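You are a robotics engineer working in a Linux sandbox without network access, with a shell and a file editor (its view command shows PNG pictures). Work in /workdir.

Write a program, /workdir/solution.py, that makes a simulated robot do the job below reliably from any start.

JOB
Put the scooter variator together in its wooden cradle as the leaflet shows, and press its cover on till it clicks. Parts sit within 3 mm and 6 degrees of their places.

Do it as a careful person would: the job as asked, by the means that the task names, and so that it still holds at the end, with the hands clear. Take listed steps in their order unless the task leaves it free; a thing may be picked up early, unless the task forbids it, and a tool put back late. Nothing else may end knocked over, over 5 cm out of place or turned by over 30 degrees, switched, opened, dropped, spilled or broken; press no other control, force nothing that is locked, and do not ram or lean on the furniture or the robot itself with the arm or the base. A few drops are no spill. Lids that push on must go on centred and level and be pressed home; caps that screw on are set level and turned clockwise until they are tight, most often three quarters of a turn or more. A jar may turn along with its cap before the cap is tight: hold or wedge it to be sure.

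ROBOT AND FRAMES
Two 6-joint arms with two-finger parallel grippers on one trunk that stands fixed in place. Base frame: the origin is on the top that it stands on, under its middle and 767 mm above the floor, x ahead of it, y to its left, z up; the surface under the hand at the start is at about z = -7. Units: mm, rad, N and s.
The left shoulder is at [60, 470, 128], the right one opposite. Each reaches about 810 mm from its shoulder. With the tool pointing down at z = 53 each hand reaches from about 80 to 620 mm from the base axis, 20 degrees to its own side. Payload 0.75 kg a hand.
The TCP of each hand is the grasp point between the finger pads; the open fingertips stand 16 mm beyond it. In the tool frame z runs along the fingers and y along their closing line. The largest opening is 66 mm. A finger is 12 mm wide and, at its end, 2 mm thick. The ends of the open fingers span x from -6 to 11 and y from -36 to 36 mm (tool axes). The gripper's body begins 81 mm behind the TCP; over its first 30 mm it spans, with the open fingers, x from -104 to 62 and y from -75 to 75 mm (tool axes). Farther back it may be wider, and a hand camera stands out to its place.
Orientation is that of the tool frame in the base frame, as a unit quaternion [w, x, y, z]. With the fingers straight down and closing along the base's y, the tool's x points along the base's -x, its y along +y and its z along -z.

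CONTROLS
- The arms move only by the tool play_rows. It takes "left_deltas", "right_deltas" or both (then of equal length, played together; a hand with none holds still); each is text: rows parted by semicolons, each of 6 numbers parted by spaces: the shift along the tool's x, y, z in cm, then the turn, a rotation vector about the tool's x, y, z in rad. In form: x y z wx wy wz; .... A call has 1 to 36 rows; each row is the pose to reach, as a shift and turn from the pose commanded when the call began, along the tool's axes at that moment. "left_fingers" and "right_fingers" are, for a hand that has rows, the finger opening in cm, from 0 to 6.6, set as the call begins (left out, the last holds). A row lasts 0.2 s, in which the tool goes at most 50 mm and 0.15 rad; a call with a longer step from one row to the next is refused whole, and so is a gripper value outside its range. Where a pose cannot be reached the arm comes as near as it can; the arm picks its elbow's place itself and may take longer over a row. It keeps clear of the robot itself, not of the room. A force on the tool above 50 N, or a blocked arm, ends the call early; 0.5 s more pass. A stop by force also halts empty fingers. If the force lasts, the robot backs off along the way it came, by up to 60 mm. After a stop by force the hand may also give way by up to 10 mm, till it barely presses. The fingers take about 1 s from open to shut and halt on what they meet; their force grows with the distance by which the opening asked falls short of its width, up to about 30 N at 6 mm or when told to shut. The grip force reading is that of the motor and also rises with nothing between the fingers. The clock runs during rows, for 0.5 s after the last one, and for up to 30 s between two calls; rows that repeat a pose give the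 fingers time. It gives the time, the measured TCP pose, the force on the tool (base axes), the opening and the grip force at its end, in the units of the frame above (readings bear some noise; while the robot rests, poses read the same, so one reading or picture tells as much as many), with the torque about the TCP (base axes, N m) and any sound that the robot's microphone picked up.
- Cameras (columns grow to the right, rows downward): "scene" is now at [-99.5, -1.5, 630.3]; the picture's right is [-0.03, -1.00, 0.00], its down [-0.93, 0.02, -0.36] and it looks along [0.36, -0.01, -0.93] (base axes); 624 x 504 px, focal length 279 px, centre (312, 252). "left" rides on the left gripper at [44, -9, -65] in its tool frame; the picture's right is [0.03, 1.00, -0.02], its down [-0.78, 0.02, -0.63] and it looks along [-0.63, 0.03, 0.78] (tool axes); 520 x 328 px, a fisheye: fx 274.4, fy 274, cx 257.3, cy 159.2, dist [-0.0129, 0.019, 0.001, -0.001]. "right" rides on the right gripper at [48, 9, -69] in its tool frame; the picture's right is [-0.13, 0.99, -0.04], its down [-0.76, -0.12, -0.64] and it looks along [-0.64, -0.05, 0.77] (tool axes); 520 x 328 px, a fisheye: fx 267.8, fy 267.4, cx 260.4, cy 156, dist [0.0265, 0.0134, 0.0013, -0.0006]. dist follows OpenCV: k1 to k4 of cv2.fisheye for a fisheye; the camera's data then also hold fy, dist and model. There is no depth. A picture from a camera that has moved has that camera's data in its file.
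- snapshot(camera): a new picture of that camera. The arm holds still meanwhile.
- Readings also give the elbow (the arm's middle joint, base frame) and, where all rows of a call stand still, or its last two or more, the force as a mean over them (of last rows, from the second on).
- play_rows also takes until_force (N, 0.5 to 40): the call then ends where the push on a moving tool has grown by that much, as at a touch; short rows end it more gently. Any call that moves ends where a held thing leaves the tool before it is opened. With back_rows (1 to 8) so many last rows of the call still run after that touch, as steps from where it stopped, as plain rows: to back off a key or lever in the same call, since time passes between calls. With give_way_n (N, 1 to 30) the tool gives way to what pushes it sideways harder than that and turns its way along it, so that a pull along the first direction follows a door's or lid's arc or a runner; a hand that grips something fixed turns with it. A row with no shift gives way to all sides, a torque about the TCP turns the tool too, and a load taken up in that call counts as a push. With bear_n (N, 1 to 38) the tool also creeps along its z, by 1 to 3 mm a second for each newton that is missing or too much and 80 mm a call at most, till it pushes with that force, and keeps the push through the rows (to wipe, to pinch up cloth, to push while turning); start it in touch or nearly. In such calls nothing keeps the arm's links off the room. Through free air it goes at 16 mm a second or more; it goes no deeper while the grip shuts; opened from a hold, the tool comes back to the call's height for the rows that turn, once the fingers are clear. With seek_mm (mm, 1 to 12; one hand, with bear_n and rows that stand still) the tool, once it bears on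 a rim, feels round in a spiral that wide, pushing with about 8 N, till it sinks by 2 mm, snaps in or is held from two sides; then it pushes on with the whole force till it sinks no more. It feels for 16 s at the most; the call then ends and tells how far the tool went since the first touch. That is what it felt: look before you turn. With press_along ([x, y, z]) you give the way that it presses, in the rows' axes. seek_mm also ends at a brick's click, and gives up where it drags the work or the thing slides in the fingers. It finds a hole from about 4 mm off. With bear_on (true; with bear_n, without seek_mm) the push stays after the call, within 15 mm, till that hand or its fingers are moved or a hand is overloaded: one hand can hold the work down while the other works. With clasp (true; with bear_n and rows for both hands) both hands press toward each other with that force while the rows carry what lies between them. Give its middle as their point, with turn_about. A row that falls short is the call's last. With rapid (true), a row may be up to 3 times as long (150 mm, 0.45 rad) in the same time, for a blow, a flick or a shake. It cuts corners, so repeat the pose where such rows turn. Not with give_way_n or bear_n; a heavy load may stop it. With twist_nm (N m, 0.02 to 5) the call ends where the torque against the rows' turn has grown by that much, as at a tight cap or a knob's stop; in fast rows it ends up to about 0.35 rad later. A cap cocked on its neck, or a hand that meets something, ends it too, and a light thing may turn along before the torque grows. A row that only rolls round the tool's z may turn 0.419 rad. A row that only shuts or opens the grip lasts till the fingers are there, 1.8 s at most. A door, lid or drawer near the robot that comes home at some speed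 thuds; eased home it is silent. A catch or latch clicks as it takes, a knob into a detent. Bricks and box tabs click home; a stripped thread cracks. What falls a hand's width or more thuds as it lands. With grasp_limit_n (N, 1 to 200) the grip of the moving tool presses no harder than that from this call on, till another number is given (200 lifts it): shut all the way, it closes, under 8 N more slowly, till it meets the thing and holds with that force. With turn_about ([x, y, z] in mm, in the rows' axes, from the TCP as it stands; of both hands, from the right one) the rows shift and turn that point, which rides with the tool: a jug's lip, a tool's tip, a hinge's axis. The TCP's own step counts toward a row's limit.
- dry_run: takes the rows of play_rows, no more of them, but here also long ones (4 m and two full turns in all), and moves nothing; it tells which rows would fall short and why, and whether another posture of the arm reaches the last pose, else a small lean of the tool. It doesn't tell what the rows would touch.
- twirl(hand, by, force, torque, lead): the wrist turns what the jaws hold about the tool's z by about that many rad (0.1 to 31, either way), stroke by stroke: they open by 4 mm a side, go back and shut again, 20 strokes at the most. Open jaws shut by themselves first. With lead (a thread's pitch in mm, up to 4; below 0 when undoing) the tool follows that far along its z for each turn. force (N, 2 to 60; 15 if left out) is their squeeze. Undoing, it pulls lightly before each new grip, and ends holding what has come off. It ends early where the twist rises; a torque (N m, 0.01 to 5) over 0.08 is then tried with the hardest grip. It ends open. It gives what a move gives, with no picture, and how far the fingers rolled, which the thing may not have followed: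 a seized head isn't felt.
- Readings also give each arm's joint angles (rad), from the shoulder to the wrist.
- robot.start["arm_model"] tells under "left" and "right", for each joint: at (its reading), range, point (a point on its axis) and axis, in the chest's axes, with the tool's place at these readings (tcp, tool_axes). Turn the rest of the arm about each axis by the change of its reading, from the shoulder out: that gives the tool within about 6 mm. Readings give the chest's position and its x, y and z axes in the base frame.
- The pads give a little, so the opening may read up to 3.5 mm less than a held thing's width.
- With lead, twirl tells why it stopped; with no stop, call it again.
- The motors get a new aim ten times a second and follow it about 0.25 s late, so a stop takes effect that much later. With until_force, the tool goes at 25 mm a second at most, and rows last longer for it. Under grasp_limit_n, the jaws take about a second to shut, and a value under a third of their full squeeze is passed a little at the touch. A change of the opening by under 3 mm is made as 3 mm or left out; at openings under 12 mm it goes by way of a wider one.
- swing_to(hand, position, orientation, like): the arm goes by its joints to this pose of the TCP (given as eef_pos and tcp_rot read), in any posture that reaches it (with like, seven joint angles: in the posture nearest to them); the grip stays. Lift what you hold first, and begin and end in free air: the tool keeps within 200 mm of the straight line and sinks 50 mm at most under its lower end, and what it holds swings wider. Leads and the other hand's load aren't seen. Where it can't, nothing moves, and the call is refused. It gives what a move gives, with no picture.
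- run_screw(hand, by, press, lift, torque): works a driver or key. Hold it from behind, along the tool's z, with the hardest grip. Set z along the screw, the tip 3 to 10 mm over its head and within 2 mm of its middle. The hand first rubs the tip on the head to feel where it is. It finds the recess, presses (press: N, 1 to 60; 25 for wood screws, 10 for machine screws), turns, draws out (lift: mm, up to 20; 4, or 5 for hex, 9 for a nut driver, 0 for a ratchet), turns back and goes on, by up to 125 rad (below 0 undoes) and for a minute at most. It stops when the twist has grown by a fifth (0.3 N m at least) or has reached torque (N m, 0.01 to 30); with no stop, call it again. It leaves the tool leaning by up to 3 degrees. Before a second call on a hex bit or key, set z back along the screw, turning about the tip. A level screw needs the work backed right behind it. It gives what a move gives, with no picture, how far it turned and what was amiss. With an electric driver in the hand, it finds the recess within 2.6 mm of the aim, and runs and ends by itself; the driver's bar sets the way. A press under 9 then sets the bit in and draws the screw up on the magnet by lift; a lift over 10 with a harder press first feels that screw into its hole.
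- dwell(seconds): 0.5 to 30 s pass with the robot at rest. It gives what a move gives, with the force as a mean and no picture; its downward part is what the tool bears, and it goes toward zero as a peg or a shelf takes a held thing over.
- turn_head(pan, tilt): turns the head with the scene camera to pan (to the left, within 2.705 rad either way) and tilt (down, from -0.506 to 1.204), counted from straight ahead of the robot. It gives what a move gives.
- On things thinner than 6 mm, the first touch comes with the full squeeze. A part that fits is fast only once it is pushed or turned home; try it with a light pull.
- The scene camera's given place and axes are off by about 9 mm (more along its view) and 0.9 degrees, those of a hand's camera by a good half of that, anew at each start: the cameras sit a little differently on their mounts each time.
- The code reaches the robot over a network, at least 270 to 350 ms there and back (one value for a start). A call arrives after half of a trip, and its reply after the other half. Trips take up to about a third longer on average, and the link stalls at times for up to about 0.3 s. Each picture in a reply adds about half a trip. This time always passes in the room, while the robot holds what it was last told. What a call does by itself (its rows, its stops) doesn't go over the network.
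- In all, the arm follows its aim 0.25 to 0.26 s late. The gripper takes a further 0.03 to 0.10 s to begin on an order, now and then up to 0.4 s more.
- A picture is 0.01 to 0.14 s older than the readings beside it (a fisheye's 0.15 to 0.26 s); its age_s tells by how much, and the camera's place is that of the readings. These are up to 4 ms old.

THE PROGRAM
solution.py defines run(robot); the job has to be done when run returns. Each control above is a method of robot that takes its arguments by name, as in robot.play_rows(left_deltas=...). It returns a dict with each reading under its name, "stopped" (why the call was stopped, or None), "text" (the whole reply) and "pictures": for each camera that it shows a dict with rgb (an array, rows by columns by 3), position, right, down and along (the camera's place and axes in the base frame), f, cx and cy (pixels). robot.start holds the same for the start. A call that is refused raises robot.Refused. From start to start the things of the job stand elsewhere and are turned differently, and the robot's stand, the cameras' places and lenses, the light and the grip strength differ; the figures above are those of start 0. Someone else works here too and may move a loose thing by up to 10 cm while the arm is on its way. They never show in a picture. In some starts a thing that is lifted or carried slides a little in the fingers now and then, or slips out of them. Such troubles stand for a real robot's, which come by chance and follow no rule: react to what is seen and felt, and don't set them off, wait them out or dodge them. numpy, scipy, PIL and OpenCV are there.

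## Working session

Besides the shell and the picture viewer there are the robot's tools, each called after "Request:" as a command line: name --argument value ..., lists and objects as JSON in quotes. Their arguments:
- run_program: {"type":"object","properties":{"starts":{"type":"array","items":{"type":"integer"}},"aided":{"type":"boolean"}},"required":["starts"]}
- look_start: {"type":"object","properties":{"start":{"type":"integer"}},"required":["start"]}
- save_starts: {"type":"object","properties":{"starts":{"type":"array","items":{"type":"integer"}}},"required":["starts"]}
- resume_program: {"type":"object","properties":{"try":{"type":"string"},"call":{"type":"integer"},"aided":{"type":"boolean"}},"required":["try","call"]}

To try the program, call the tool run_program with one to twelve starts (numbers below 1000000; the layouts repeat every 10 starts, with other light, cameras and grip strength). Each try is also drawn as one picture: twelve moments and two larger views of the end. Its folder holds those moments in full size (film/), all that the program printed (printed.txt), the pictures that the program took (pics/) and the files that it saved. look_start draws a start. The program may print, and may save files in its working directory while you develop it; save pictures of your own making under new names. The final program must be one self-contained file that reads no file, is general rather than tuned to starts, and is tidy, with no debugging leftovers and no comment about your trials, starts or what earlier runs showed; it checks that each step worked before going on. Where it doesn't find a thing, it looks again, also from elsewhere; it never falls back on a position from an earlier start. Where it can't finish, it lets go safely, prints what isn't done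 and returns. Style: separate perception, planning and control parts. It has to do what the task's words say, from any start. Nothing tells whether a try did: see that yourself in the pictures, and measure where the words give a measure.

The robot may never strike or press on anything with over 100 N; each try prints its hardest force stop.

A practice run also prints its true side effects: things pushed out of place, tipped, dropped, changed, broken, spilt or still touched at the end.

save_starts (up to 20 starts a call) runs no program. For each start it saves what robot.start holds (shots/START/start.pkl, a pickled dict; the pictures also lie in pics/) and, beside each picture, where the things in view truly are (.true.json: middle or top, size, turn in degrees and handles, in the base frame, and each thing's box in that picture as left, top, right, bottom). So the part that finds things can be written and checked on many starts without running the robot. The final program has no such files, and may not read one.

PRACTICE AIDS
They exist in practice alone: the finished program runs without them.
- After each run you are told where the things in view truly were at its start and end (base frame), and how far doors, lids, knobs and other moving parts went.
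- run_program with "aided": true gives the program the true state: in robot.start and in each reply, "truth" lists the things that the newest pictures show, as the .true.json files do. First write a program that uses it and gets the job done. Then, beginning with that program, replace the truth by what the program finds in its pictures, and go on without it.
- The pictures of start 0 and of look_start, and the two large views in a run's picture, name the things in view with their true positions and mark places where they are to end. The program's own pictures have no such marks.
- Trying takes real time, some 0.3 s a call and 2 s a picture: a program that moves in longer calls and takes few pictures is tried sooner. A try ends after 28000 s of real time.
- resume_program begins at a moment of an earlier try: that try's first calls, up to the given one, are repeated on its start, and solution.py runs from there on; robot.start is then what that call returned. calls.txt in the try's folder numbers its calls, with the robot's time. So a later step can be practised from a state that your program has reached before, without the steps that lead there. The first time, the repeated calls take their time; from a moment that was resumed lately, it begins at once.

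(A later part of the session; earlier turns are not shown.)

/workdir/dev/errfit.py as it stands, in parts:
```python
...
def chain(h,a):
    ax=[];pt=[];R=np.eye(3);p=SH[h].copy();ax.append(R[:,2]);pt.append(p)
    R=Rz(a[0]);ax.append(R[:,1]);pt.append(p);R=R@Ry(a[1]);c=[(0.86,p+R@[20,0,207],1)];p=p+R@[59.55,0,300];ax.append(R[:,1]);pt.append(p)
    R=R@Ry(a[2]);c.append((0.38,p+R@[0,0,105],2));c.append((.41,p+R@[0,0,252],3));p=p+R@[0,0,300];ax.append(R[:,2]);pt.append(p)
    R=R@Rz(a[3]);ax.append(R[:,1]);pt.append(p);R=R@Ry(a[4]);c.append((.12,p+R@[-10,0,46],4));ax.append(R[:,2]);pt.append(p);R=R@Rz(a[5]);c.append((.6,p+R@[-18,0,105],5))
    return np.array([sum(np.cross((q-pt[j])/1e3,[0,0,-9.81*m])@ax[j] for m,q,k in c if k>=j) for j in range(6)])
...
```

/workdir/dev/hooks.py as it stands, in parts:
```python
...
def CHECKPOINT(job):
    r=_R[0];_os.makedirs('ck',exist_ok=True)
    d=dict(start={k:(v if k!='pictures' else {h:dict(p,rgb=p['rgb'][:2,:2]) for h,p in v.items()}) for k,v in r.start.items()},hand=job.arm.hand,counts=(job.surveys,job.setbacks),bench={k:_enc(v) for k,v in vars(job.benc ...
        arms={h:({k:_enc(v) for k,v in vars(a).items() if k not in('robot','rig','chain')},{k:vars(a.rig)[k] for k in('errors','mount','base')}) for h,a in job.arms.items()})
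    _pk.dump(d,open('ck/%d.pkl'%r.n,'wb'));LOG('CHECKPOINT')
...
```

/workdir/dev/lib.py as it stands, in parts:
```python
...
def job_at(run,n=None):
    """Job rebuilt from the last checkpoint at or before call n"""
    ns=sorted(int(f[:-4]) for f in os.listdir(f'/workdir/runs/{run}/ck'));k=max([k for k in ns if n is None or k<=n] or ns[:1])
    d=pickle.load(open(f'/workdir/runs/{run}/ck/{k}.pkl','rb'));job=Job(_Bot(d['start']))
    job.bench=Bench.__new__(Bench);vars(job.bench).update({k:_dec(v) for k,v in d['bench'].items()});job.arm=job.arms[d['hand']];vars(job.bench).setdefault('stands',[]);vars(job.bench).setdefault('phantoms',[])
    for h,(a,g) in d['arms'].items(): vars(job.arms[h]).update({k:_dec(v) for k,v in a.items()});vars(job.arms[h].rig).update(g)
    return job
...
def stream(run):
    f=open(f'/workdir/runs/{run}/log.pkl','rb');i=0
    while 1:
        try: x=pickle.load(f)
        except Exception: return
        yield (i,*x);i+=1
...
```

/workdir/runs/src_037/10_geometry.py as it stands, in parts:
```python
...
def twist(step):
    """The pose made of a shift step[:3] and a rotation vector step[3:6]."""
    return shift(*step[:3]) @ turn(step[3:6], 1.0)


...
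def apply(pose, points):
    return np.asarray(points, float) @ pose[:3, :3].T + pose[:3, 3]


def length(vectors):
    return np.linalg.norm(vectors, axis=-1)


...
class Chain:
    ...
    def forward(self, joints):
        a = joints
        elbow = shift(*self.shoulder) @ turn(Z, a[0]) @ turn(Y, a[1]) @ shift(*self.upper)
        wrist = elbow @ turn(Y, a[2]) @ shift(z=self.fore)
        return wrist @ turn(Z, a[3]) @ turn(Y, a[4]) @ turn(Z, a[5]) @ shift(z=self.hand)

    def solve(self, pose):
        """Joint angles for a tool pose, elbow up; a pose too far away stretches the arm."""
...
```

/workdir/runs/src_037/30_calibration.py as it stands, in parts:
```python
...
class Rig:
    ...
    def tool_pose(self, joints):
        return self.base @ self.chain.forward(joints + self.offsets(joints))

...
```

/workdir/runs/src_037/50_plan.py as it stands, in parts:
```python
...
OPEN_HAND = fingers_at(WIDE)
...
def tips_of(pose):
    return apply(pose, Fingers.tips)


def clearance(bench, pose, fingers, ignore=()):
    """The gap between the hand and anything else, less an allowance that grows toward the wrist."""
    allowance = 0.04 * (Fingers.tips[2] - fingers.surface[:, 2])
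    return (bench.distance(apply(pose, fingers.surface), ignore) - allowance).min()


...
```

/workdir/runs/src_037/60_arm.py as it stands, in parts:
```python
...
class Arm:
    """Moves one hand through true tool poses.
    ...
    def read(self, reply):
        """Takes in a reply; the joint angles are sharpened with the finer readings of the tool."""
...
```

```bash
cd /workdir && cat src/50_plan.py src/55_transfer.py src/60_arm.py
```

```text
# ======================================================================================
# Planning
# ======================================================================================

WIDE = 66.0                             # the largest finger opening
HOVER = 32.0                            # the height from which parts are picked up and put in
fingers_at = cache(Fingers)
OPEN_HAND = fingers_at(WIDE)
SIGHT_LINE = unit(np.array([-0.52, 0.0, 0.85]))     # from a hand camera, past the fingertips


def hand_pose(tips, yaw, pitch=0.0, roll=0.0):
    """The tool pose with its fingertips at a point; a positive pitch turns the camera downward."""
    return shift(*tips) @ turn(Z, yaw) @ turn(Y, np.pi + pitch) @ turn(X, roll) @ shift(*-Fingers.tips)


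def parking_pose(rig):
    return hand_pose(rig.chain.shoulder + (230, 0, 45), 0)


def tips_of(pose):
    return apply(pose, Fingers.tips)


def clearance(bench, pose, fingers, ignore=()):
    """The gap between the hand and anything else, less an allowance that grows toward the wrist."""
    allowance = 0.04 * (Fingers.tips[2] - fingers.surface[:, 2])
    return (bench.distance(apply(pose, fingers.surface), ignore) - allowance).min()


def straight(start, goal, step):
    """Poses that take the fingertips along a line, ending with goal."""
    spin, way = untwist(inverse(start) @ goal)[3:], tips_of(goal) - tips_of(start)
    count = int(max(length(way) / step, length(spin) / min(0.12, step / 100))) + 1
    return [pose_of(start[:3, :3], tips_of(start) + way * k / count) @ turn(spin, k / count)
            @ shift(*-Fingers.tips) for k in range(1, count + 1)]


def crossing(rig, start, goal):
    """Like straight, but the hand turns the way that its joints allow."""
    first, last, way = rig.joints_for(start), rig.joints_for(goal), tips_of(goal) - tips_of(start)
    shares = np.linspace(0, 1, 9)
    spin = max(length(untwist(inverse(a) @ b)[3:]) for a, b in
               itertools.pairwise(rig.tool_pose(first + (last - first) * share) for share in shares))
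    shares = np.linspace(0, 1, int(max(length(way) / 30, spin * 8 / 0.135)) + 2)[1:]
    return [pose_of(rig.tool_pose(first + (last - first) * share)[:3, :3], tips_of(start) + way * share)
            @ shift(*-Fingers.tips) for share in shares]


def playable(rig, poses):
    joints = np.array([rig.joints_for(pose) for pose in poses])
    rooms = [rig.chain.room(angles) for angles in joints]
    return min(rooms) >= min(0, rooms[0]) and np.abs(np.diff(joints, axis=0)).max(initial=0) < 0.6


def plan_route(rig, bench, start, goal, opening, load=None):
    """The lowest safe way up, across and down to goal; load is a held thing, in the tool frame.

    Where the hand has no room to turn on that way, it does so high over its own side of the board.
    """
    fingers, shoulder, top = Fingers(opening), rig.chain.shoulder, max(tips_of(start)[2], tips_of(goal)[2])

    def gap(pose):
        carried = [bench.distance(apply(pose, load.to_base(load.shape.edges[::3, :3]))).min()] if load else []
        return min([clearance(bench, pose, fingers), *carried])

    def in_the_open(pose):
        spot = bench.board.to_base((-15, 150 * np.sign(shoulder[1]), 120))
        swing = turn(Z, heading(spot - shoulder) - heading(tips_of(pose) - shoulder))
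        return shift(*spot) @ swing @ shift(*-tips_of(pose)) @ pose

    best, widest = None, min(1.0, gap(start) - 2)
    ways = [([], more) for more in (-np.inf, -60, -30, 0, 15, 30, 50, 80, 120)]
    for detour, more in ways + [([in_the_open(start), in_the_open(goal)], more) for more in (0, 40, 80)]:
        up, over = (shift(z=max(0, top + more - tips_of(pose)[2])) @ pose for pose in (start, goal))
        across = [pose for pair in itertools.pairwise([up, *detour, over]) for pose in crossing(rig, *pair)]
        route = [*straight(start, up, 20)[:-1], up, *across[:-1], over, *straight(over, goal, 20)]
        if playable(rig, [start, *route]) and (narrowest := min(map(gap, [up, *across]))) > widest + len(detour):
            best, widest = route, narrowest
        if widest > 9:
            break
    return best


def viewpoint(rig, target, distance, yaw, pitch, roll=0.0):
    """The tool pose from which the camera sees target between the open fingers."""
    rotation = hand_pose((0, 0, 0), yaw, pitch, roll)[:3, :3]
    return pose_of(rotation, target - rotation @ (rig.mount[:3, 3] * (1, 0, 1) + SIGHT_LINE * distance))


def usable(rig, bench, pose, gap=12):
    """Whether the open hand may look from a pose; off the board it keeps above whatever else may lie there."""
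    points = apply(pose, OPEN_HAND.surface)
    high = (points[:, 2] - bench.table > np.minimum(0.55 * bench.off_board(points), 65)).all()
    return high and rig.room(pose) > 0.12 and clearance(bench, pose, OPEN_HAND) > gap


def plan_survey(rig, bench, variant=0):
    """Viewpoints that show this hand's side of the bench from many directions."""
    side = np.sign(rig.chain.shoulder[1])
    spots = [(40, 330), (-60, 300), (-170, 240), (-50, 180), (50, 200), (60, 70), (-30, 60), (-160, 110),
             (-140, -20), (-50, 130), (-150, 190), (0, 260), (-110, 280), (70, 320)]
    poses = []
    for index, (x, y) in enumerate(spots):
        target = apply(bench.board.pose, (x, y if side > 0 else -0.8 * y, 0))
        phase = index / (len(spots) - 1)
        wish = np.array([(phase - 0.5) * 4.2 * side * (-1) ** variant, (0.45, 0.0, 0.25)[(index + variant) % 3],
                         (-0.3, 0.3)[index % 2], 215])
        options = wish + grid(np.arange(-1.5, 1.6, 0.25), (0, -0.2, 0.2), (0, -wish[2]), (0, 30))
        for yaw, pitch, roll, distance in options[np.argsort(np.abs(options - wish) @ (1, 2, 2, 0.01))]:
            pose = viewpoint(rig, target, distance, heading(target - rig.chain.shoulder) + yaw, pitch, roll)
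            if usable(rig, bench, pose, 35) and apply(pose, OPEN_HAND.surface)[:, 2].min() > bench.table + 95:
                poses.append(pose)
                break
    return poses


def plan_looks(rig, bench, start, target, nearest, count=3):
    """Viewpoints that show a point from different sides, with little travel between them."""
    options = []
    for distance, yaw, pitch, roll in grid(nearest + np.array([0, 30, 70]), np.arange(12) * 30 * DEG,
                                           (-0.3, 0.0, 0.3, 0.6), (-0.4, 0.0, 0.4)):
        pose = viewpoint(rig, target, distance, yaw, pitch, roll)
        sight = unit(apply(pose, rig.mount[:3, 3]) - target)
        if rig.room(pose) > 0.12 and sight[2] > 0.6:
            options.append((pose, sight, rig.joints_for(pose), distance / 150 + abs(sight[2] - 0.83)))
    poses, sights, joints = [], [], rig.joints_for(start)
    subjects = [part for part in bench.parts if part.distance(target) < 5]
    while options and len(poses) < count:
        options.sort(key=lambda option: min([0.8, *(angle_between(option[1], s) for s in sights)])
                     - option[3] - 0.08 * length(option[2] - joints))
        while options:
            pose, sight, reached, _ = options.pop()
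            line = target + np.outer(range(25, 120, 5), sight)
            if usable(rig, bench, pose) and bench.distance(line, subjects).min() > 5:
                poses, sights, joints = [*poses, pose], [*sights, sight], reached
                break
    return poses


@dataclass
class Transfer:
    """A way to move a part: the hand, its pose and opening for the grasp, and the part's pose at the end."""
    rig: Rig
    part: Thing
    grasp: np.ndarray
    width: float
    opening: float
    goal: np.ndarray = None
    leeway: float = 3.5         # how much narrower than width the grip may turn out
    tolerance: float = 1.5      # how far the hand may be off along its closing line


def grasps(part, grips=None):
    """Tool poses that pinch a part between opposite sides, with the width between them."""
    for (axis, width, depth), side, pitch in itertools.product(grips or part.shape.grips, (1, -1), range(-40, 49, 8)):
        across = side * part.pose[:3, :3] @ axis
        if abs(across[2]) < 0.5:
            down = unit(across * across[2] - Z)
            rotation = pose_of(np.c_[np.cross(across, down), across, down]) @ turn(Y, pitch * DEG)
            if part.shape is ROLLER:
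                tips = part.position + depth * rotation[:3, 2]
            else:
                tips = part.to_base(part.shape.pinch * Z) + (4 * length(rotation[:2, 2]) - depth) * Z
            yield shift(*tips) @ rotation @ shift(*-Fingers.tips), width * part.scale


def strain(rig, pose, lean=52 * DEG):
    """How awkward a working pose is: tilted, or near the end of the arm's range."""
    if -pose[2, 2] < np.cos(lean) or abs(pose[2, 1]) > 0.5:
        return np.inf
    room = min(rig.room(pose), rig.room(shift(z=1.5 * HOVER) @ pose))
    return 4 * (1 + pose[2, 2]) + 3 * max(0, 0.6 - room) if room > 0.1 else np.inf


class Planner:
    """Chooses how to move one part. The first rig is preferred, and grasps that have failed are avoided."""

    def __init__(self, part, rigs, bench, failed=()):
        self.part, self.rigs, self.bench, self.failed = part, rigs, bench, failed

    def cramp(self, pose, opening):
        """How little room the hand has at a pose."""
        gap = clearance(self.bench, pose, fingers_at(opening), [self.part])
        return 0.3 * max(0, 3 - gap) if gap > 0.6 else np.inf

    def mistrust(self, rig, grasp):
        misses = [untwist(inverse(move.grasp) @ grasp) for move in self.failed if move.rig is rig]
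        count = sum(length(miss[:3]) < 15 and length(miss[3:]) < 20 * DEG for miss in misses)
        return count / 2 if count < 2 else np.inf

    def holds(self, part, pinches):
        """The ways to take hold of a part, each with its cost, the easiest first."""
        found = []
        for grasp, width in pinches:
            costs = [strain(rig, grasp) + 0.3 * rank + self.mistrust(rig, grasp) for rank, rig in enumerate(self.rigs)]
            if min(costs) < np.inf:
                more, opening = min((self.cramp(grasp, width + spare) + 2 / spare, width + spare) for spare in (4, 9))
                found += [(cost + more, Transfer(rig, part, grasp, width, opening))
                          for cost, rig in zip(costs, self.rigs) if cost + more < np.inf]
        return sorted(found, key=lambda hold: hold[0])

    def transfer(self, holds, goals, lean=52 * DEG):
        """The easiest way from one of the holds to one of the goal poses, or None; lean limits the tilt there."""
        best, least = None, np.inf
        for cost, move in holds:
            hold = inverse(move.part.pose) @ move.grasp
            for goal in goals if cost < least else ():
                total = cost + 1.5 * strain(move.rig, goal @ hold, lean)
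                if total < least and (total := total + self.cramp(goal @ hold, move.width + 3)) < least:
                    best, least = replace(move, goal=goal), total
        return best

    def holding(self):
        """A move that only takes hold of the part."""
        return self.transfer(self.holds(self.part, grasps(self.part)), [self.part.pose])

    def centring(self):
        """A move whose fingers, as they shut, push the part to the middle of the pulley."""
        part, way = self.part, self.part.to_own(self.bench.pulley.position) * (1, 1, 0)
        grips = [grip for grip in part.shape.grips if abs(grip[0] @ unit(way)) > 0.95]
        move = self.transfer(self.holds(part, grasps(part.at(part.pose @ shift(*way)), grips)), [part.pose])
        return move and replace(move, tolerance=0.25)

    def fitting(self, part):
        """A move into a free seat. Rollers are let go just above it, as the fingers don't fit the channel."""
        shape = part.shape
        goals = [shift(z=3 * (shape is ROLLER)) @ seat @ twin
                 for seat in self.bench.free_seats(shape) for twin in shape.twins]
        choices = [shape.grips[:1], [ROLLER.shallow_grip]] if shape is ROLLER else [shape.grips]
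        moves = (self.transfer(self.holds(part, grasps(part, grips)), goals, 26 * DEG) for grips in choices)
        return next(filter(None, moves), None)

    def turning(self, part):
        """A move to a free spot: one that rights the part if possible, else one that prepares for that."""
        spots, holds = self.bench.free_spots(part), self.holds(part, grasps(part))
        if move := self.righting(part, spots):
            return move
        goals = self.rests(part, spots[:2], part.shape.rests)
        goals = np.random.default_rng(len(self.failed)).permutation(goals)[:300]
        for move in itertools.islice(filter(None, (self.transfer(holds, [goal]) for goal in goals)), 12):
            if self.fitting(part.at(move.goal)) or self.righting(part.at(move.goal), spots):
                return move
        return self.transfer(holds, goals)

    def righting(self, part, spots):
        """A move that turns a part toward its proper face; it may fall the last few degrees."""
        merit = part.shape.uprightness
        rests = [rest for rest in part.shape.rests if merit(rest) > merit(part.pose) + 0.1]
        holds = self.holds(part, grasps(part))
        moves = (self.transfer(holds, self.rests(part, spots, rests, short * DEG)) for short in (4, 10, 16))
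        return next(filter(None, moves), None)

    def snatching(self, part):
        """A move to a free spot by the deepest pinch from above, for a part that lies too awkwardly for its grips."""
        goals = [shift(*spot - part.foot) @ part.pose for spot in self.bench.free_spots(part)]
        for yaws, height in itertools.product((range(0, 360, 90), range(0, 360, 30)), np.arange(-2, 8, 0.5)):
            poses = [hand_pose(part.position + height * Z, heading(part.pose[:3, 1]) + yaw * DEG) for yaw in yaws]
            holds = self.holds(part, [(pose, np.ptp(part.points @ pose[:3, 1])) for pose in poses])
            if move := self.transfer(holds, goals):
                return replace(move, leeway=move.width - 8)
        return None

    @staticmethod
    def rests(part, spots, rests, short=0.0):
        """Poses on the spots, each that angle short of the turn from the part's present face to a rest."""
        poses = [rest @ twin for rest in rests[::2] for twin in part.shape.twins]
        return [shift(*spot + part.scale * pose[:3, 3])
                @ turn(np.cross(pose[:3, :3] @ part.pose[2, :3], Z), short) @ pose_of(pose[:3, :3])
                for spot in spots for pose in poses]


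# ======================================================================================
# Control: the arms
# ======================================================================================

class Arm:
    """Moves one hand through true tool poses.

    Friction makes each joint trail its aim by a nearly fixed angle, so the aims lead the wanted
    angles by that much; the leads are learnt from where the joints come to rest.
    """

    def __init__(self, robot, hand):
        self.robot, self.hand, self.rig = robot, hand, Rig(robot.start, hand)
        self.chain = self.rig.chain
        self.sag, self.slack = np.array([0, 12, 6, 0, 0, 0]) / 1000, np.array([2.5, 12, 8, 2, 2.5, 2]) / 1000
        self.load, self.heard_click = None, False
        self.read(robot.start)
        self.aim = self.joints

    @property
    def pose(self):
        return self.rig.tool_pose(self.joints)

    @property
    def axes(self):
        """Outward, to the left and up, as seen from the arm."""
        return turn(Z, -self.joints[0])[:3, :3]

    @property
    def upward_force(self):
        return self.reply[f"{self.hand}_wrist_force"][2]

    def listen(self, reply):
        self.heard_click |= any(word in str(reply.get("heard")) for word in ("snap", "click"))
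        return reply

    def read(self, reply):
        """Takes in a reply; the joint angles are sharpened with the finer readings of the tool."""
        self.reply, self.opening = self.listen(reply), reply[f"{self.hand}_gripper_width"]
        joints = np.array(reply[f"{self.hand}_joint angles"])[self.chain.used] * self.chain.signs
        rotation = Rotation.from_quat(np.roll(reply[f"{self.hand}_tcp_rot"], -1)).as_matrix()
        to_tool, noise = inverse(self.chain.forward(joints)), np.repeat([0.1, 0.0007], 3)
        miss = untwist(to_tool @ pose_of(rotation, reply[f"{self.hand}_eef_pos"])) / noise
        nudges = np.eye(6) * 0.0005
        slopes = np.array([untwist(to_tool @ self.chain.forward(joints + nudge)) for nudge in nudges]) / noise
        self.joints = joints + nudges @ np.linalg.solve(slopes @ slopes.T + np.eye(6), slopes @ miss)

    def anchor(self):
        """Commands the present pose outright, so that later rows count from a known pose."""
        self.aim, pose = self.joints, self.chain.forward(self.joints)
        orientation = np.roll(Rotation.from_matrix(pose[:3, :3]).as_quat(), 1)
        self.read(self.robot.swing_to(hand=self.hand, position=pose[:3, 3].tolist(), orientation=orientation.tolist(),
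                                      like=[float(angle) for angle in self.reply[f"{self.hand}_joint angles"]]))

    def play(self, aims, opening=None):
        """Plays joint aims as rows; steps that are too long for one row are divided."""
        rows = []
        for before, after in itertools.pairwise([self.aim, *aims]):
            step = untwist(inverse(self.chain.forward(before)) @ self.chain.forward(after))
            rows += list(np.linspace(before, after, int(max(length(step[:3]) / 48, length(step[3:]) / 0.146)) + 2)[1:])
        options = {} if opening is None else {f"{self.hand}_fingers": float(np.clip(opening, 0, WIDE)) / 10}
        for batch in np.array_split(rows, (len(rows) + 35) // 36):
            to_tool = inverse(self.chain.forward(self.aim))
            steps = [untwist(to_tool @ self.chain.forward(aim)) / (10, 10, 10, 1, 1, 1) for aim in batch]
            options[f"{self.hand}_deltas"] = "; ".join(" ".join(f"{v:.6f}" for v in step) for step in steps)
            self.read(self.robot.play_rows(**options))
            self.aim = batch[-1]
            if self.reply["stopped"] or "out of reach" in self.reply["text"]:
                reason = self.reply["stopped"] or "a pose was out of reach"
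                self.anchor()
                if "left the tool" in reason:
                    self.load = None
                raise Setback(f"the {self.hand} arm stopped: {reason}")

    def follow(self, poses, opening=None):
        """Goes through poses in free air, a row each."""
        reached, ways, aims = self.joints, np.zeros(6), []
        for pose in poses:
            step = self.rig.joints_for(pose) - reached
            moving = np.abs(step) > 0.001
            reached, ways = reached + step * moving, np.where(moving, np.sign(step), ways)
            aims.append(reached - self.sag + ways * self.slack)
        self.play(aims + aims[-1:], opening)
        miss = np.clip(self.joints - aims[-1] - self.sag + ways * self.slack, -0.012, 0.012) * np.abs(ways)
        self.sag += miss * (0.1, 0.5, 0.4, 0.1, 0.1, 0.1)
        self.slack = np.maximum(self.slack - 0.1 * miss * ways, 0)

    def rise(self, height, step=7):
        self.follow(straight(self.pose, shift(z=height) @ self.pose, step))

    def nudge(self, move):
        """Shifts the command; unlike a change of its orientation, that hardly shakes the hand."""
        self.play([self.chain.solve(shift(*move) @ self.chain.forward(self.aim))])

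    def creep(self, point, goal, step=2.5):
        """Lowers a point of the tool frame to goal in small steps, steering it along the plumb line.

        Ends early where the hand is held up with a few newtons; returns the height left.
        """
        axes = self.axes
        miss, free_forces = axes @ (apply(self.pose, point) - goal), [8.0]
        side, level = np.sign(self.aim[0] - self.joints[0]), miss[2]
        for _ in range(int(level / step) + 12):
            if miss[2] < 0.5:
                break
            stride = min(step, max(level, 0))
            level -= stride
            sideways = -0.6 * miss[1] * (abs(miss[1]) > 0.25)
            if sideways * side < 0:
                side, sideways = -side, sideways - side
            sink = np.clip(0.6 * (miss[2] - level) + 0.4 * stride, 1.1, 1.3 * step)
            self.nudge(axes.T @ np.clip((-0.35 * miss[0], sideways, -sink), -10, 10))
            before, miss = miss[2], axes @ (apply(self.pose, point) - goal)
            LOG('      creep',miss,'sink %.1f'%sink,self.reply[self.hand+'_wrist_force'])
            if before - miss[2] > 0.6 * sink:
                free_forces.append(self.upward_force)
            elif self.upward_force > max(2.0, np.median(free_forces)) + 4.5:
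                break
        return miss[2]

    def sidle(self, point, goal):
        """Turns at the waist alone, which keeps the height, till a point of the tool frame is abreast of goal."""
        for _ in range(4):
            left = (goal - apply(self.pose, point)) @ self.axes[1]
            LOG('      sidle',self.axes@(apply(self.pose, point)-goal),self.reply[self.hand+'_wrist_force'])
            if abs(left) < 0.6:
                break
            self.nudge(np.sign(left) * max(abs(left), 1.1) * self.axes[1])

    def draw(self, unladen):
        """Pulls lightly upward till nothing holds the load back; unladen is the force read on a free rise."""
        self.rise(9, 3)
        for _ in range(40):
            LOG('  burden',unladen,self.upward_force,tips_of(self.pose),self.opening)
            if self.upward_force > unladen - 3.5:
                self.rise(6, 3)
                if self.upward_force > unladen - 3.5:
                    return True
            self.read(self.robot.dwell(seconds=10))
        return False

    def press(self, most=40.0):
        """Pushes straight down, harder and harder, till just after a click is heard."""
        for _ in range(30):
            if length(self.reply[f"{self.hand}_wrist_force"]) > most:
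                break
            last = self.heard_click
            self.nudge(-2.5 * Z)
            LOG('      press',tips_of(self.pose),self.reply[self.hand+'_wrist_force'])
            if last:
                break
        for _ in range(30):
            if self.upward_force < 8:
                break
            self.nudge(min(6.0, self.upward_force / 4) * Z)

    def set_fingers(self, opening):
        self.play([self.aim], opening)

    def look(self):
        picture = self.listen(self.robot.snapshot(camera=self.hand))["pictures"][self.hand]
        return View(picture, self.rig, self.joints, self.opening)
```

```bash
cd /workdir && ls runs/039_start107 && grep -v creep runs/039_start107/log.txt | awk '$1+0>=380 && $1+0<=500' | cut -c1-170 | head -60; head -3 runs/039_start107/log.txt; cat dev/lib.py; cat dev/hooks.py
```

```text
calls.txt
ck
film
film.png
log.pkl
log.txt
pics
printed.txt
show
solution.py
[60 106]    cand cover [ 354.32 -182.41   16.03] 4 0.86
[60 106]    cand ramp plate [ 250.66 -115.46   16.03] 4 0.83
[60 106]    cand roller [157.56 253.61  16.03] 4 0.85
import glob,pickle,time,sys,json,os
sys.path.insert(0,'/workdir/dev')
for _f in sorted(glob.glob('/workdir/src/*.py')): exec(compile(open(_f).read(),_f,'exec'))
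np.set_printoptions(precision=2,suppress=True,linewidth=190)
cv2.setNumThreads(1)
from mont import *
def truth_of(s):
    T={}
    for f in glob.glob(f'/workdir/shots/{s}/pics/*.true.json'):
        d=json.load(open(f));d=d if isinstance(d,list) else d.get('things',d)
        for t in d:T[(t['name'],tuple(t.get('centre',t.get('top',()))))]=t
    return list(T.values())
def calls(run):
    f=open(run+'/log.pkl','rb');L=[]
    try:
        while 1:L.append(pickle.load(f))
    except Exception: return L
RUNS=['007_start20','011_start21','011_start23','011_start24','011_start26','011_start28']
def survey(r,cal=True):
    V,st=pickle.load(open(f'/workdir/runs/{r}/survey.pkl','rb'))
    rigs={h:Rig(st,h) for h in HANDS}
    bench=Bench(find_board([View(st['pictures']['scene'])],5),[g.chain.shoulder for g in rigs.values()])
    if cal:
        e,bench.table=pickle.load(open(f'/workdir/runs/{r}/cal.pkl','rb'))
        for h in HANDS: vars(rigs[h]).update(e[h])
    return [View(p,rigs[h],j,o) for h,p,j,o in V],bench,rigs,st
RUNS+=['012_start%d'%s for s in (31,32,33,34,35,36,38,39,50,53,60)]
def named(st,n): return [t for t in st['truth'] if n in t['name']]
def par(f,items):
    import multiprocessing as mp
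    with mp.get_context('fork').Pool(2) as p: return p.map(f,items,1)

def save_cal(path,rigs,bench): pickle.dump(({h:{k:vars(rigs[h])[k] for k in ('errors','mount','base')} for h in HANDS},bench.table),open(path,'wb'))
def LOG(*a): pass
def align(things,st):
    """rigid transform own frame -> truth frame from the things"""
    A=[];B=[]
    for t in things:
        c=t.to_base((0,0,{PULLEY:-9.5,COVER:14.35,PLATE:5.75}.get(t.shape,0)));TT=np.array([x['centre'] for x in named(st,t.shape.name)])
        if len(TT) and length(c-TT).min()<9: A.append(c);B.append(TT[length(c-TT).argmin()])
    A=np.array(A);B=np.array(B);R=Rotation.align_vectors(B-B.mean(0),A-A.mean(0))[0].as_matrix()
    T=pose_of(R,B.mean(0)-R@A.mean(0));return T,apply(T,A)-B
_h=open('/workdir/dev/hooks.py').read();exec(_h[_h.index('K6='):_h.index('def SHOW')]+_h[_h.index('def REL'):_h.index('def TRUTH')]+_h[_h.index('def DESCRIBE'):_h.index('def CHECKPOINT')])
def SHOW(*a): pass
class _Bot:
    def __init__(s,st): s.start=st
def job_at(run,n=None):
    """Job rebuilt from the last checkpoint at or before call n"""
    ns=sorted(int(f[:-4]) for f in os.listdir(f'/workdir/runs/{run}/ck'));k=max([k for k in ns if n is None or k<=n] or ns[:1])
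    d=pickle.load(open(f'/workdir/runs/{run}/ck/{k}.pkl','rb'));job=Job(_Bot(d['start']))
    job.bench=Bench.__new__(Bench);vars(job.bench).update({k:_dec(v) for k,v in d['bench'].items()});job.arm=job.arms[d['hand']];vars(job.bench).setdefault('stands',[]);vars(job.bench).setdefault('phantoms',[])
    for h,(a,g) in d['arms'].items(): vars(job.arms[h]).update({k:_dec(v) for k,v in a.items()});vars(job.arms[h].rig).update(g)
    return job
def replay(run,job=None):
    """{call: (name,args,reply,{hand:joints},view)}"""
    L=calls('/workdir/runs/'+run);job=job or job_at(run);out={};n0=len(open(f'/workdir/runs/{run}/calls.txt').readlines())-len(L)+1
    arms={h:Arm(job.robot,h) for h in HANDS}
    for i,(name,k,r) in enumerate(L):
        v=None
        if isinstance(r,str): continue
        if name=='snapshot':
            h=k['camera']
            if h in HANDS: v=View(r['pictures'][h],job.arms[h].rig,arms[h].joints,arms[h].opening)
        else:
            for a in arms.values(): a.read(r)
        out[n0+i]=(name,k,r,{h:a.joints for h,a in arms.items()},v)
    return out
def survey2(run):
    """survey views, bench without loose parts, and true things (own frame) of a full run"""
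    job=job_at(run,0);n=min(int(f[:-4]) for f in os.listdir(f'/workdir/runs/{run}/ck'))
    f=open(f'/workdir/runs/{run}/log.pkl','rb');arms={h:Arm(job.robot,h) for h in HANDS};views=[];T={}
    for i in range(n+1):
        name,k,r=pickle.load(f)
        if isinstance(r,str): continue
        for t in r.get('truth') or []:
            if 'centre' in t: T[(t['name'],tuple(np.round(np.array(t['centre'])/4)))]=t
        if name=='snapshot':
            h=k['camera']
            if h in HANDS: views.append(View(r['pictures'][h],job.arms[h].rig,arms[h].joints,arms[h].opening))
        else:
            for a in arms.values(): a.read(r)
    b=job.bench;st={'truth':list(T.values())};A=inverse(align(b.parts,st)[0]);found=b.loose;b.loose=[]
    b.fixtures=Bench(b.board,[a.chain.shoulder for a in arms.values()]).fixtures
    return views,b,[(t['name'],apply(A,t['centre'])) for t in st['truth']],found
FULL=lambda *p:[d.split('/')[-1] for q in p for d in sorted(glob.glob('/workdir/runs/%s*'%q))]
def stream(run):
    f=open(f'/workdir/runs/{run}/log.pkl','rb');i=0
    while 1:
        try: x=pickle.load(f)
        except Exception: return
        yield (i,*x);i+=1
def views_at(run,ns,job=None,n0=0):
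    """{call: (view, truth)} for the given snapshot calls"""
    job=job or job_at(run);arms={h:Arm(job.robot,h) for h in HANDS};out={};last=None
    for i,name,k,r in stream(run):
        if i+n0>max(ns): break
        if isinstance(r,str): continue
        if name!='snapshot': last=r
        elif i+n0 in ns and (h:=k['camera']) in HANDS:
            arms[h].read(last);out[i+n0]=(View(r['pictures'][h],job.arms[h].rig,arms[h].joints,arms[h].opening),r.get('truth'))
    return out
def stray_case(c):
    run,n,name,S,V,parts=c;job=job_at(run,n-1);b=job.bench
    (b.pulley,),b.fitted,b.loose=[[Thing(_SH[a],p,s) for a,p,s in l] for l in parts]
    return job,b,_SH[name],S,[View(p,job.arms[h].rig,j,o) for p,h,j,o in V]
SH=_SH

# ---------------------------------------------------------------- dev hooks
import pickle as _pk, time as _tm, traceback as _tb, os as _os, sys as _sys
np.set_printoptions(precision=2,suppress=True,linewidth=190)
cv2.setNumThreads(1)
_LOG=[None];_R=[None]
def LOG(*a):
    if _LOG[0] is None: _LOG[0]=open('log.txt','a',buffering=1)
    r=_R[0];print('[%d %.0f]'%(r.n,r.t) if r else '',*a,file=_LOG[0])
class _Rec:
    def __init__(s,robot):
        s._r=robot;s.start=robot.start;s.Refused=robot.Refused;s.n=0;s.t=0;s.truth=robot.start.get('truth')
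        s.f=open('log.pkl','wb') if type(robot).__name__!='Replay' else None;s.put(('start',{},robot.start));_R[0]=s
    def put(s,x):
        if s.f: _pk.dump(x,s.f);s.f.flush()
    def __getattr__(s,name):
        def call(**k):
            try: r=getattr(s._r,name)(**k)
            except s.Refused as e: s.put((name,k,str(e)));s.n+=1;LOG('REFUSED',name,e);raise
            s.n+=1;s.t=r.get('time_s',s.t);s.put((name,k,r))
            if r.get('truth'): s.truth=r['truth']
            odd=[l for l in r['text'].split('\n') if l and not l.startswith(('time_s','left_','right_','chest','head pan','left joints','right joints','stops so far'))]
            if name!='snapshot' and (r.get('stopped') or odd): LOG('!!',name,r.get('stopped'),odd)
            return r
        return call
K6=np.repeat([1,1/DEG],3)
_SH={s.name:s for s in (PULLEY,ROLLER,PLATE,SLIDE,COVER)}
def SHOW(tag,view,*things):
    _os.makedirs('show',exist_ok=True);t=things[0];u=view.project(t.position);half=max(55,(t.shape.girth+10)*275/length(view.eye-t.position));s=200/half
    M=np.array([[s,0,200-s*u[0]],[0,s,200-s*u[1]]]);im=cv2.warpAffine(view.rgb[...,::-1].copy(),M,(400,400),flags=cv2.INTER_CUBIC)
    for th,col in zip(things[:2],((0,0,255),(0,255,0))):
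        for p in visible_edges(th,view,[o for o in things if o is not th])[1][::2 if th.shape is SLIDE else 1]:
            q=M@[p[0],p[1],1];cv2.circle(im,(int(q[0]*16),int(q[1]*16)),14,col,-1,cv2.LINE_AA,4)
    cv2.putText(im,'%d %s'%(_R[0].n,tag),(3,15),0,.5,(0,255,255),1);cv2.imwrite('show/%04d_%s.jpg'%(_R[0].n,tag),im)
def REL(pulley,part):
    p=inverse(pulley.pose)@part.pose;a=heading(p[:3,3])
    return 'r %.2f a %.1f z %.2f yaw %.1f tilt %.1f'%(length(p[:2,3])/pulley.scale,a/DEG,p[2,3]/pulley.scale,(heading(p[:,1])/DEG-90),np.arcsin(p[2,1] if part.shape is ROLLER else length(p[:2,2]))/DEG)
def TRUTH(name):
    T=_R[0].truth or [];P=[t for t in T if 'pulley' in t['name']]
    if P: _R[0].pulley=P[0]
    P=vars(_R[0]).get('pulley');out='truth'
    for t in T if P else ():
        d=np.subtract(t.get('centre',(0,0,0)),P['centre'])
        if name in t['name'] and length(d[:2])<50: out+=' (r%.1f a%.0f z%.0f y%.0f t%s)'%(length(d[:2]),wrap(heading(d)/DEG-P['yaw']-30,360),d[2]-9.5,wrap(t['yaw']-P['yaw']-30,360),t.get('tilt'))
    return out+(' pyaw %s'%P['yaw'] if P else '')
def DESCRIBE(m):
    if m is None: return None
    f=lambda p:'yaw %.0f pitch %.0f room %.2f'%(heading(p[:,1])/DEG-90,np.arcsin(p[2,0])/DEG,m.rig.room(p))
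    return '%s %s -> %s w %.1f/%.1f'%(m.rig.hand,f(m.grasp),f(m.goal@inverse(m.part.pose)@m.grasp),m.width,m.opening)
def _enc(x):
    if isinstance(x,Thing): return ('T',getattr(x.shape,'name','board' if x.shape is BOARD else None),x.shape.bulk,x.pose,x.scale,x.match)
    return [_enc(y) for y in x] if isinstance(x,list) else x
def _dec(x):
    if isinstance(x,tuple) and x[0]=='T': return Thing(dict(_SH,board=BOARD).get(x[1]) or Shape(*x[2]),*x[3:])
    return [_dec(y) for y in x] if isinstance(x,list) else x
def CHECKPOINT(job):
    r=_R[0];_os.makedirs('ck',exist_ok=True)
    d=dict(start={k:(v if k!='pictures' else {h:dict(p,rgb=p['rgb'][:2,:2]) for h,p in v.items()}) for k,v in r.start.items()},hand=job.arm.hand,counts=(job.surveys,job.setbacks),bench={k:_enc(v) for k,v in vars(job.bench).items()},
        arms={h:({k:_enc(v) for k,v in vars(a).items() if k not in('robot','rig','chain')},{k:vars(a.rig)[k] for k in('errors','mount','base')}) for h,a in job.arms.items()})
    _pk.dump(d,open('ck/%d.pkl'%r.n,'wb'));LOG('CHECKPOINT')
def RESUME(robot):
    d=globals().get('_STATE')
    if not d: return Job(robot)
    import base64;d=_pk.loads(base64.b64decode(d));robot.start=d['start'];robot.n=globals()['_N'];job=Job(robot)
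    job.bench=Bench.__new__(Bench);vars(job.bench).update({k:_dec(v) for k,v in d['bench'].items()});job.arm=job.arms[d['hand']];job.surveys,job.setbacks=d.get('counts',(1,0));vars(job.bench).setdefault('stands',[]);vars(job.bench).setdefault('phantoms',[])
    for h,(a,g) in d['arms'].items(): vars(job.arms[h]).update({k:_dec(v) for k,v in a.items()});vars(job.arms[h].rig).update(g)
    return job
_run=run
def run(robot):
    t=_tm.process_time()
    try: _run(_Rec(robot))
    except Exception:
        LOG(_tb.format_exc());print('EXC',_tb.format_exc()[-300:])
    LOG('end; cpu',round(_tm.process_time()-t))
```

```bash
cd /workdir && cat > dev/lg.sh <<'E'
#!/bin/bash
# lg.sh RUN from to : log lines between calls
grep -v "creep\|cand\|CHECKPOINT\|burden\|sidle\|press \[" /workdir/runs/$1/log.txt | awk -v a=$2 -v b=$3 '{n=substr($1,2)+0} n>=a && n<=b' | cut -c1-${4:-170}
E
chmod +x dev/lg.sh; dev/lg.sh 039_start107 370 500 | grep -v "seen r 2" | head -60
cat > /tmp/t.py <<'E'
from lib import *
last=None
for i,name,k,r in stream('039_start107'):
    if i>520: break
    if isinstance(r,str): continue
    for t in r.get('truth') or []:
        if 'pulley' in t['name']:
            c=np.array(t['centre'])
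            if last is None or length(c-last)>1: print(i,name,r.get('time_s'),c,t['yaw']);last=c
E
dev/py /tmp/t.py
```

```text
[378 861]   examined [ -50.16 -348.51  -10.12] [0. 0. 1.] 0.16
[384 878]   examined [-226.49 -297.29  -11.35] [ 0.01 -0.    1.  ] 0.12
[390 893]   examined [  -2.34 -312.81  -10.85] [0.01 0.01 1.  ] 0.11
[396 907]   track [-0.54 -0.6  -0.36 -0.02 -0.07 -0.08] 0.31
[396 907] SETBACK the pulley is no longer where it was
[403 926]   track [-0.79 -0.8   0.3  -0.04 -0.08 -0.29] 0.20
[467 1080]   examined [-169.15 -334.04   -9.24] [-0.01 -0.    1.  ] 0.11
[473 1094]   examined [ -11.95 -365.22  -10.86] [0.01 0.01 1.  ] 0.09
[480 1110]   examined [110.57 319.04 -10.25] [-0.   -0.04  1.  ] 0.15
[486 1125]   track [-0.49 -0.63 -0.07  0.    0.01 -1.79] 0.33
[486 1125] SETBACK the pulley is no longer where it was
[493 1138]   track [-0.4  -0.85 -0.28  0.08  0.01 -1.79] 0.34
0 start 0.0 [281.  19.  26.] -83.0
123 play_rows 222.6 [280.  20.  26.] -82.0
213 play_rows 367.1 [280.  20.  29.] -82.0
216 dwell 399.6 [279.  21.  29.] -82.0
223 dwell 475.1 [279.  21.  26.] -82.0
262 play_rows 530.2 [279.  21.  28.] -82.0
272 dwell 638.2 [279.  21.  26.] -81.0
402 play_rows 925.8 [252.  30.  26.] -88.0
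```

```bash
cd /workdir && dev/lg.sh 039_start107 275 372 | grep -v "seen r 2" | head -40
cat > /tmp/t.py <<'E'
from lib import *
for i,name,k,r in stream('039_start107'):
    if i>404: break
    if isinstance(r,str) or i<388: continue
    p=[t['centre'] for t in r.get('truth') or [] if 'pulley' in t['name']]
    if name=='snapshot': print(i,name,k,p);continue
    h='left' if 'left_deltas' in k else 'right'
    print(i,name,h,k[h+'_deltas'].count(';')+1,r['time_s'],r[h+'_eef_pos'],r[h+'_wrist_force'],r['stopped'],r.get('heard'),p)
E
dev/py /tmp/t.py; ls runs/039_start107/pics | head -3
```

```text
[275 643] !! injected drop roller [269.56  75.58  57.2 ]
[277 646] SETBACK injected
[285 659]   track [0.27 0.64 0.11 0.04 0.05 0.16] 0.83
[285 659]   review 6 truth (r25.0 a-92 z-8 y-91 t90) (r24.7 a-150 z-8 y-151 t90) (r26.0 a28 z-8 y29 t90) (r24.3 a-30 z-8 y-31 t90) (r25.3 a150 z-8 y149 t90) (r24.2 a89 z-
[285 659] insert ramp plate [ -43.68 -127.67   11.1 ] right yaw -68 pitch -8 room 0.69 -> yaw 69 pitch -8 room 0.61 w 26.6/35.6
[292 680]   track [-0.21  0.27 -0.   -0.03  0.02 -0.  ] 0.85
[294 685]   hover [ 0.03  0.47  0.45 -0.   -0.    0.06] 0.89
[301 693]     off -0.41
[302 694]   grip -0.9 [-0.17  0.09  1.09 -0.26 -0.    0.01]
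[304 700] !! injected drop ramp plate [274.79   6.85  64.93]
[306 704] SETBACK injected
[314 718]   track [-0.23  0.12 -0.08 -0.1  -0.03 -0.1 ] 0.31
388 snapshot {'camera': 'right'} [[279.0, 21.0, 26.0]]
389 play_rows right 20 892.9 [352.7, -286.7, 42.1] [-6.1, -4.1, 0.2] None None [[279.0, 21.0, 26.0]]
390 snapshot {'camera': 'right'} [[279.0, 21.0, 26.0]]
391 play_rows right 16 898.4 [298.1, 7.9, 86.4] [-3.7, -7.5, -0.4] None None [[279.0, 21.0, 26.0]]
392 snapshot {'camera': 'right'} [[279.0, 21.0, 26.0]]
393 play_rows right 12 902.2 [275.1, 45.9, 89.3] [-2.3, -12.2, -0.7] None None [[279.0, 21.0, 26.0]]
394 snapshot {'camera': 'right'} [[279.0, 21.0, 26.0]]
395 play_rows right 19 907.3 [254.9, -6.2, 78.8] [2.8, 11.7, -1.5] None None [[279.0, 21.0, 26.0]]
396 snapshot {'camera': 'right'} [[279.0, 21.0, 26.0]]
397 play_rows right 4 910.2 [254.9, -6.5, 92.6] [0.6, 0.2, -4.4] None None [[279.0, 21.0, 26.0]]
398 play_rows right 6 912.4 [277.9, 6.1, 77.5] [-4.3, -7.7, -1.3] None None [[279.0, 21.0, 26.0]]
399 snapshot {'camera': 'right'} [[279.0, 21.0, 26.0]]
400 play_rows right 19 917.5 [291.5, 29.6, 74.1] [-5.0, -9.5, -1.3] None None [[279.0, 21.0, 26.0]]
401 snapshot {'camera': 'right'} [[279.0, 21.0, 26.0]]
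402 play_rows right 35 925.8 [271.2, 26.2, 68.0] [2.4, 1.4, -2.7] None None [[252.0, 30.0, 26.0]]
403 snapshot {'camera': 'right'} [[252.0, 30.0, 26.0]]
404 play_rows right 28 933.7 [389.8, -217.8, 114.8] [7.2, 7.7, -1.2] None None [[252.0, 30.0, 26.0]]
000_left.json
000_left.png
000_right.json
```

```bash
cd /workdir && cat > /tmp/t.py <<'E'
from lib import *
job=job_at('039_start107',300);b=job.bench;rig=job.arms['right'].rig
arm=Arm(job.robot,'right');ims=[]
for i,name,k,r in stream('039_start107'):
    if i>404: break
    if isinstance(r,str) or i<396: continue
    if name=='snapshot': ims.append(r['pictures']['right']['rgb'][...,::-1]);print([(t['name'],t['centre'],t.get('tilt')) for t in r['truth'] if 'plate' in t['name'] or 'cover' in t['name']]);continue
    if i==402:
        T=arm.chain.forward(arm.joints)
        for row in k['right_deltas'].split(';'):
            v=np.array(row.split(),float)*(10,10,10,1,1,1);P=rig.tool_pose(arm.chain.solve(T@twist(v)))
            pts=apply(P,OPEN_HAND.surface);print(tips_of(P),P[:3,2],'%.1f'%clearance(b,P,OPEN_HAND),'low %.1f'%pts[:,2].min(),arm.chain.solve(T@twist(v)))
    arm.read(r)
print(b.pulley.position,b.table)
cv2.imwrite('/tmp/a.png',np.vstack([np.hstack(ims[:2]),np.hstack(ims[2:4])]))
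E
dev/py /tmp/t.py
```

```text
[('ramp plate', [276.0, 10.0, 47.0], 9), ('variator cover', [353.0, -179.0, 19.0], 0)]
[('ramp plate', [276.0, 10.0, 47.0], 9), ('variator cover', [353.0, -179.0, 19.0], 0)]
[('ramp plate', [276.0, 10.0, 47.0], 9), ('variator cover', [353.0, -179.0, 19.0], 0)]
[293.13  30.34  60.1 ] [ 0.01  0.01 -1.  ] 15.8 low 60.0 [ 1.13  0.74  0.93  0.02  1.45 -2.52]
[289.86  28.64  56.91] [ 0. -0. -1.] 12.3 low 56.7 [ 1.14  0.75  0.94  0.02  1.45 -2.38]
[288.83  28.75  56.92] [ 0. -0. -1.] 12.4 low 56.7 [ 1.14  0.75  0.94  0.02  1.45 -2.25]
[287.78  28.82  56.92] [ 0. -0. -1.] 12.1 low 56.8 [ 1.14  0.75  0.94  0.02  1.45 -2.12]
[286.72  28.87  56.93] [ 0. -0. -1.] 11.6 low 56.8 [ 1.14  0.75  0.94  0.02  1.45 -1.99]
[285.65  28.89  56.93] [ 0. -0. -1.] 11.6 low 56.8 [ 1.15  0.75  0.94  0.02  1.45 -1.85]
[284.58  28.9   56.93] [ 0. -0. -1.] 11.6 low 56.8 [ 1.15  0.75  0.94  0.02  1.45 -1.72]
[283.5   28.91  56.93] [ 0. -0. -1.] 11.6 low 56.8 [ 1.15  0.75  0.94  0.02  1.45 -1.59]
[281.71  29.23  56.92] [ 0. -0. -1.] 11.6 low 56.9 [ 1.15  0.75  0.94  0.02  1.45 -1.45]
[280.64  29.24  56.92] [ 0. -0. -1.] 11.8 low 56.9 [ 1.15  0.75  0.94  0.02  1.45 -1.32]
[279.57  29.27  56.92] [ 0. -0. -1.] 12.6 low 56.9 [ 1.16  0.75  0.94  0.02  1.45 -1.19]
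[278.52  29.32  56.93] [ 0. -0. -1.] 13.1 low 56.9 [ 1.16  0.75  0.94  0.02  1.45 -1.06]
[277.47  29.4   56.93] [ 0. -0. -1.] 12.0 low 56.9 [ 1.16  0.75  0.94  0.02  1.45 -0.92]
[276.44  29.51  56.93] [ 0. -0. -1.] 11.8 low 56.9 [ 1.16  0.75  0.94  0.02  1.45 -0.79]
[275.79  30.48  56.41] [ 0.  0. -1.] 11.1 low 56.3 [ 1.16  0.75  0.94  0.02  1.44 -0.66]
[275.03  31.19  63.33] [ 0.01  0.01 -1.  ] 18.0 low 63.0 [ 1.16  0.73  0.94  0.02  1.44 -0.53]
[273.82  31.45  63.3 ] [ 0.01  0.01 -1.  ] 19.6 low 63.0 [ 1.16  0.73  0.94  0.02  1.44 -0.4 ]
[272.76  31.5   63.27] [ 0.01  0.01 -1.  ] 22.0 low 63.1 [ 1.16  0.73  0.95  0.02  1.44 -0.26]
[271.7   31.54  63.25] [ 0.01  0.01 -1.  ] 24.9 low 63.1 [ 1.16  0.73  0.95  0.02  1.44 -0.13]
[270.64  31.58  63.22] [ 0.01  0.01 -1.  ] 25.9 low 63.1 [1.17 0.73 0.95 0.02 1.44 0.  ]
[269.58  31.62  63.19] [ 0.01  0.01 -1.  ] 24.7 low 63.1 [1.17 0.72 0.96 0.02 1.44 0.13]
[268.53  31.66  63.17] [ 0.01  0.01 -1.  ] 23.9 low 63.0 [1.17 0.72 0.96 0.02 1.43 0.26]
[267.47  31.71  63.14] [ 0.01  0.01 -1.  ] 24.2 low 62.9 [1.17 0.72 0.96 0.02 1.43 0.4 ]
[266.41  31.75  63.12] [ 0.01  0.01 -1.  ] 24.9 low 62.8 [1.17 0.72 0.97 0.02 1.43 0.53]
[265.15  31.88  63.09] [ 0.    0.01 -1.  ] 25.3 low 62.7 [1.17 0.71 0.97 0.02 1.43 0.66]
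[264.09  31.92  63.07] [ 0.    0.01 -1.  ] 26.2 low 62.6 [1.17 0.71 0.98 0.02 1.42 0.79]
[263.03  31.96  63.04] [ 0.    0.01 -1.  ] 26.2 low 62.6 [1.17 0.71 0.99 0.02 1.42 0.92]
[261.97  32.    63.02] [ 0.    0.01 -1.  ] 26.2 low 62.5 [1.18 0.7  0.99 0.02 1.42 1.06]
[260.91  32.04  62.99] [ 0.    0.01 -1.  ] 26.2 low 62.5 [1.18 0.7  1.   0.02 1.42 1.19]
[259.85  32.08  62.97] [ 0.    0.01 -1.  ] 23.8 low 62.4 [1.18 0.7  1.   0.02 1.41 1.32]
[258.79  32.12  62.94] [ 0.    0.01 -1.  ] 21.5 low 62.4 [1.18 0.69 1.01 0.02 1.41 1.46]
[257.73  32.17  62.92] [ 0.    0.01 -1.  ] 19.8 low 62.4 [1.18 0.69 1.02 0.02 1.41 1.59]
[256.47  32.29  62.9 ] [ 0.    0.01 -1.  ] 18.3 low 62.4 [1.18 0.69 1.02 0.02 1.4  1.72]
[256.47  32.29  62.9 ] [ 0.    0.01 -1.  ] 18.3 low 62.4 [1.18 0.69 1.02 0.02 1.4  1.72]
[256.47  32.29  62.9 ] [ 0.    0.01 -1.  ] 18.3 low 62.4 [1.18 0.69 1.02 0.02 1.4  1.72]
[('ramp plate', [245.0, 14.0, 48.0], 9), ('variator cover', [310.0, -175.0, 19.0], 0)]
[278.19  21.35  34.91] -7.548117350612646
```

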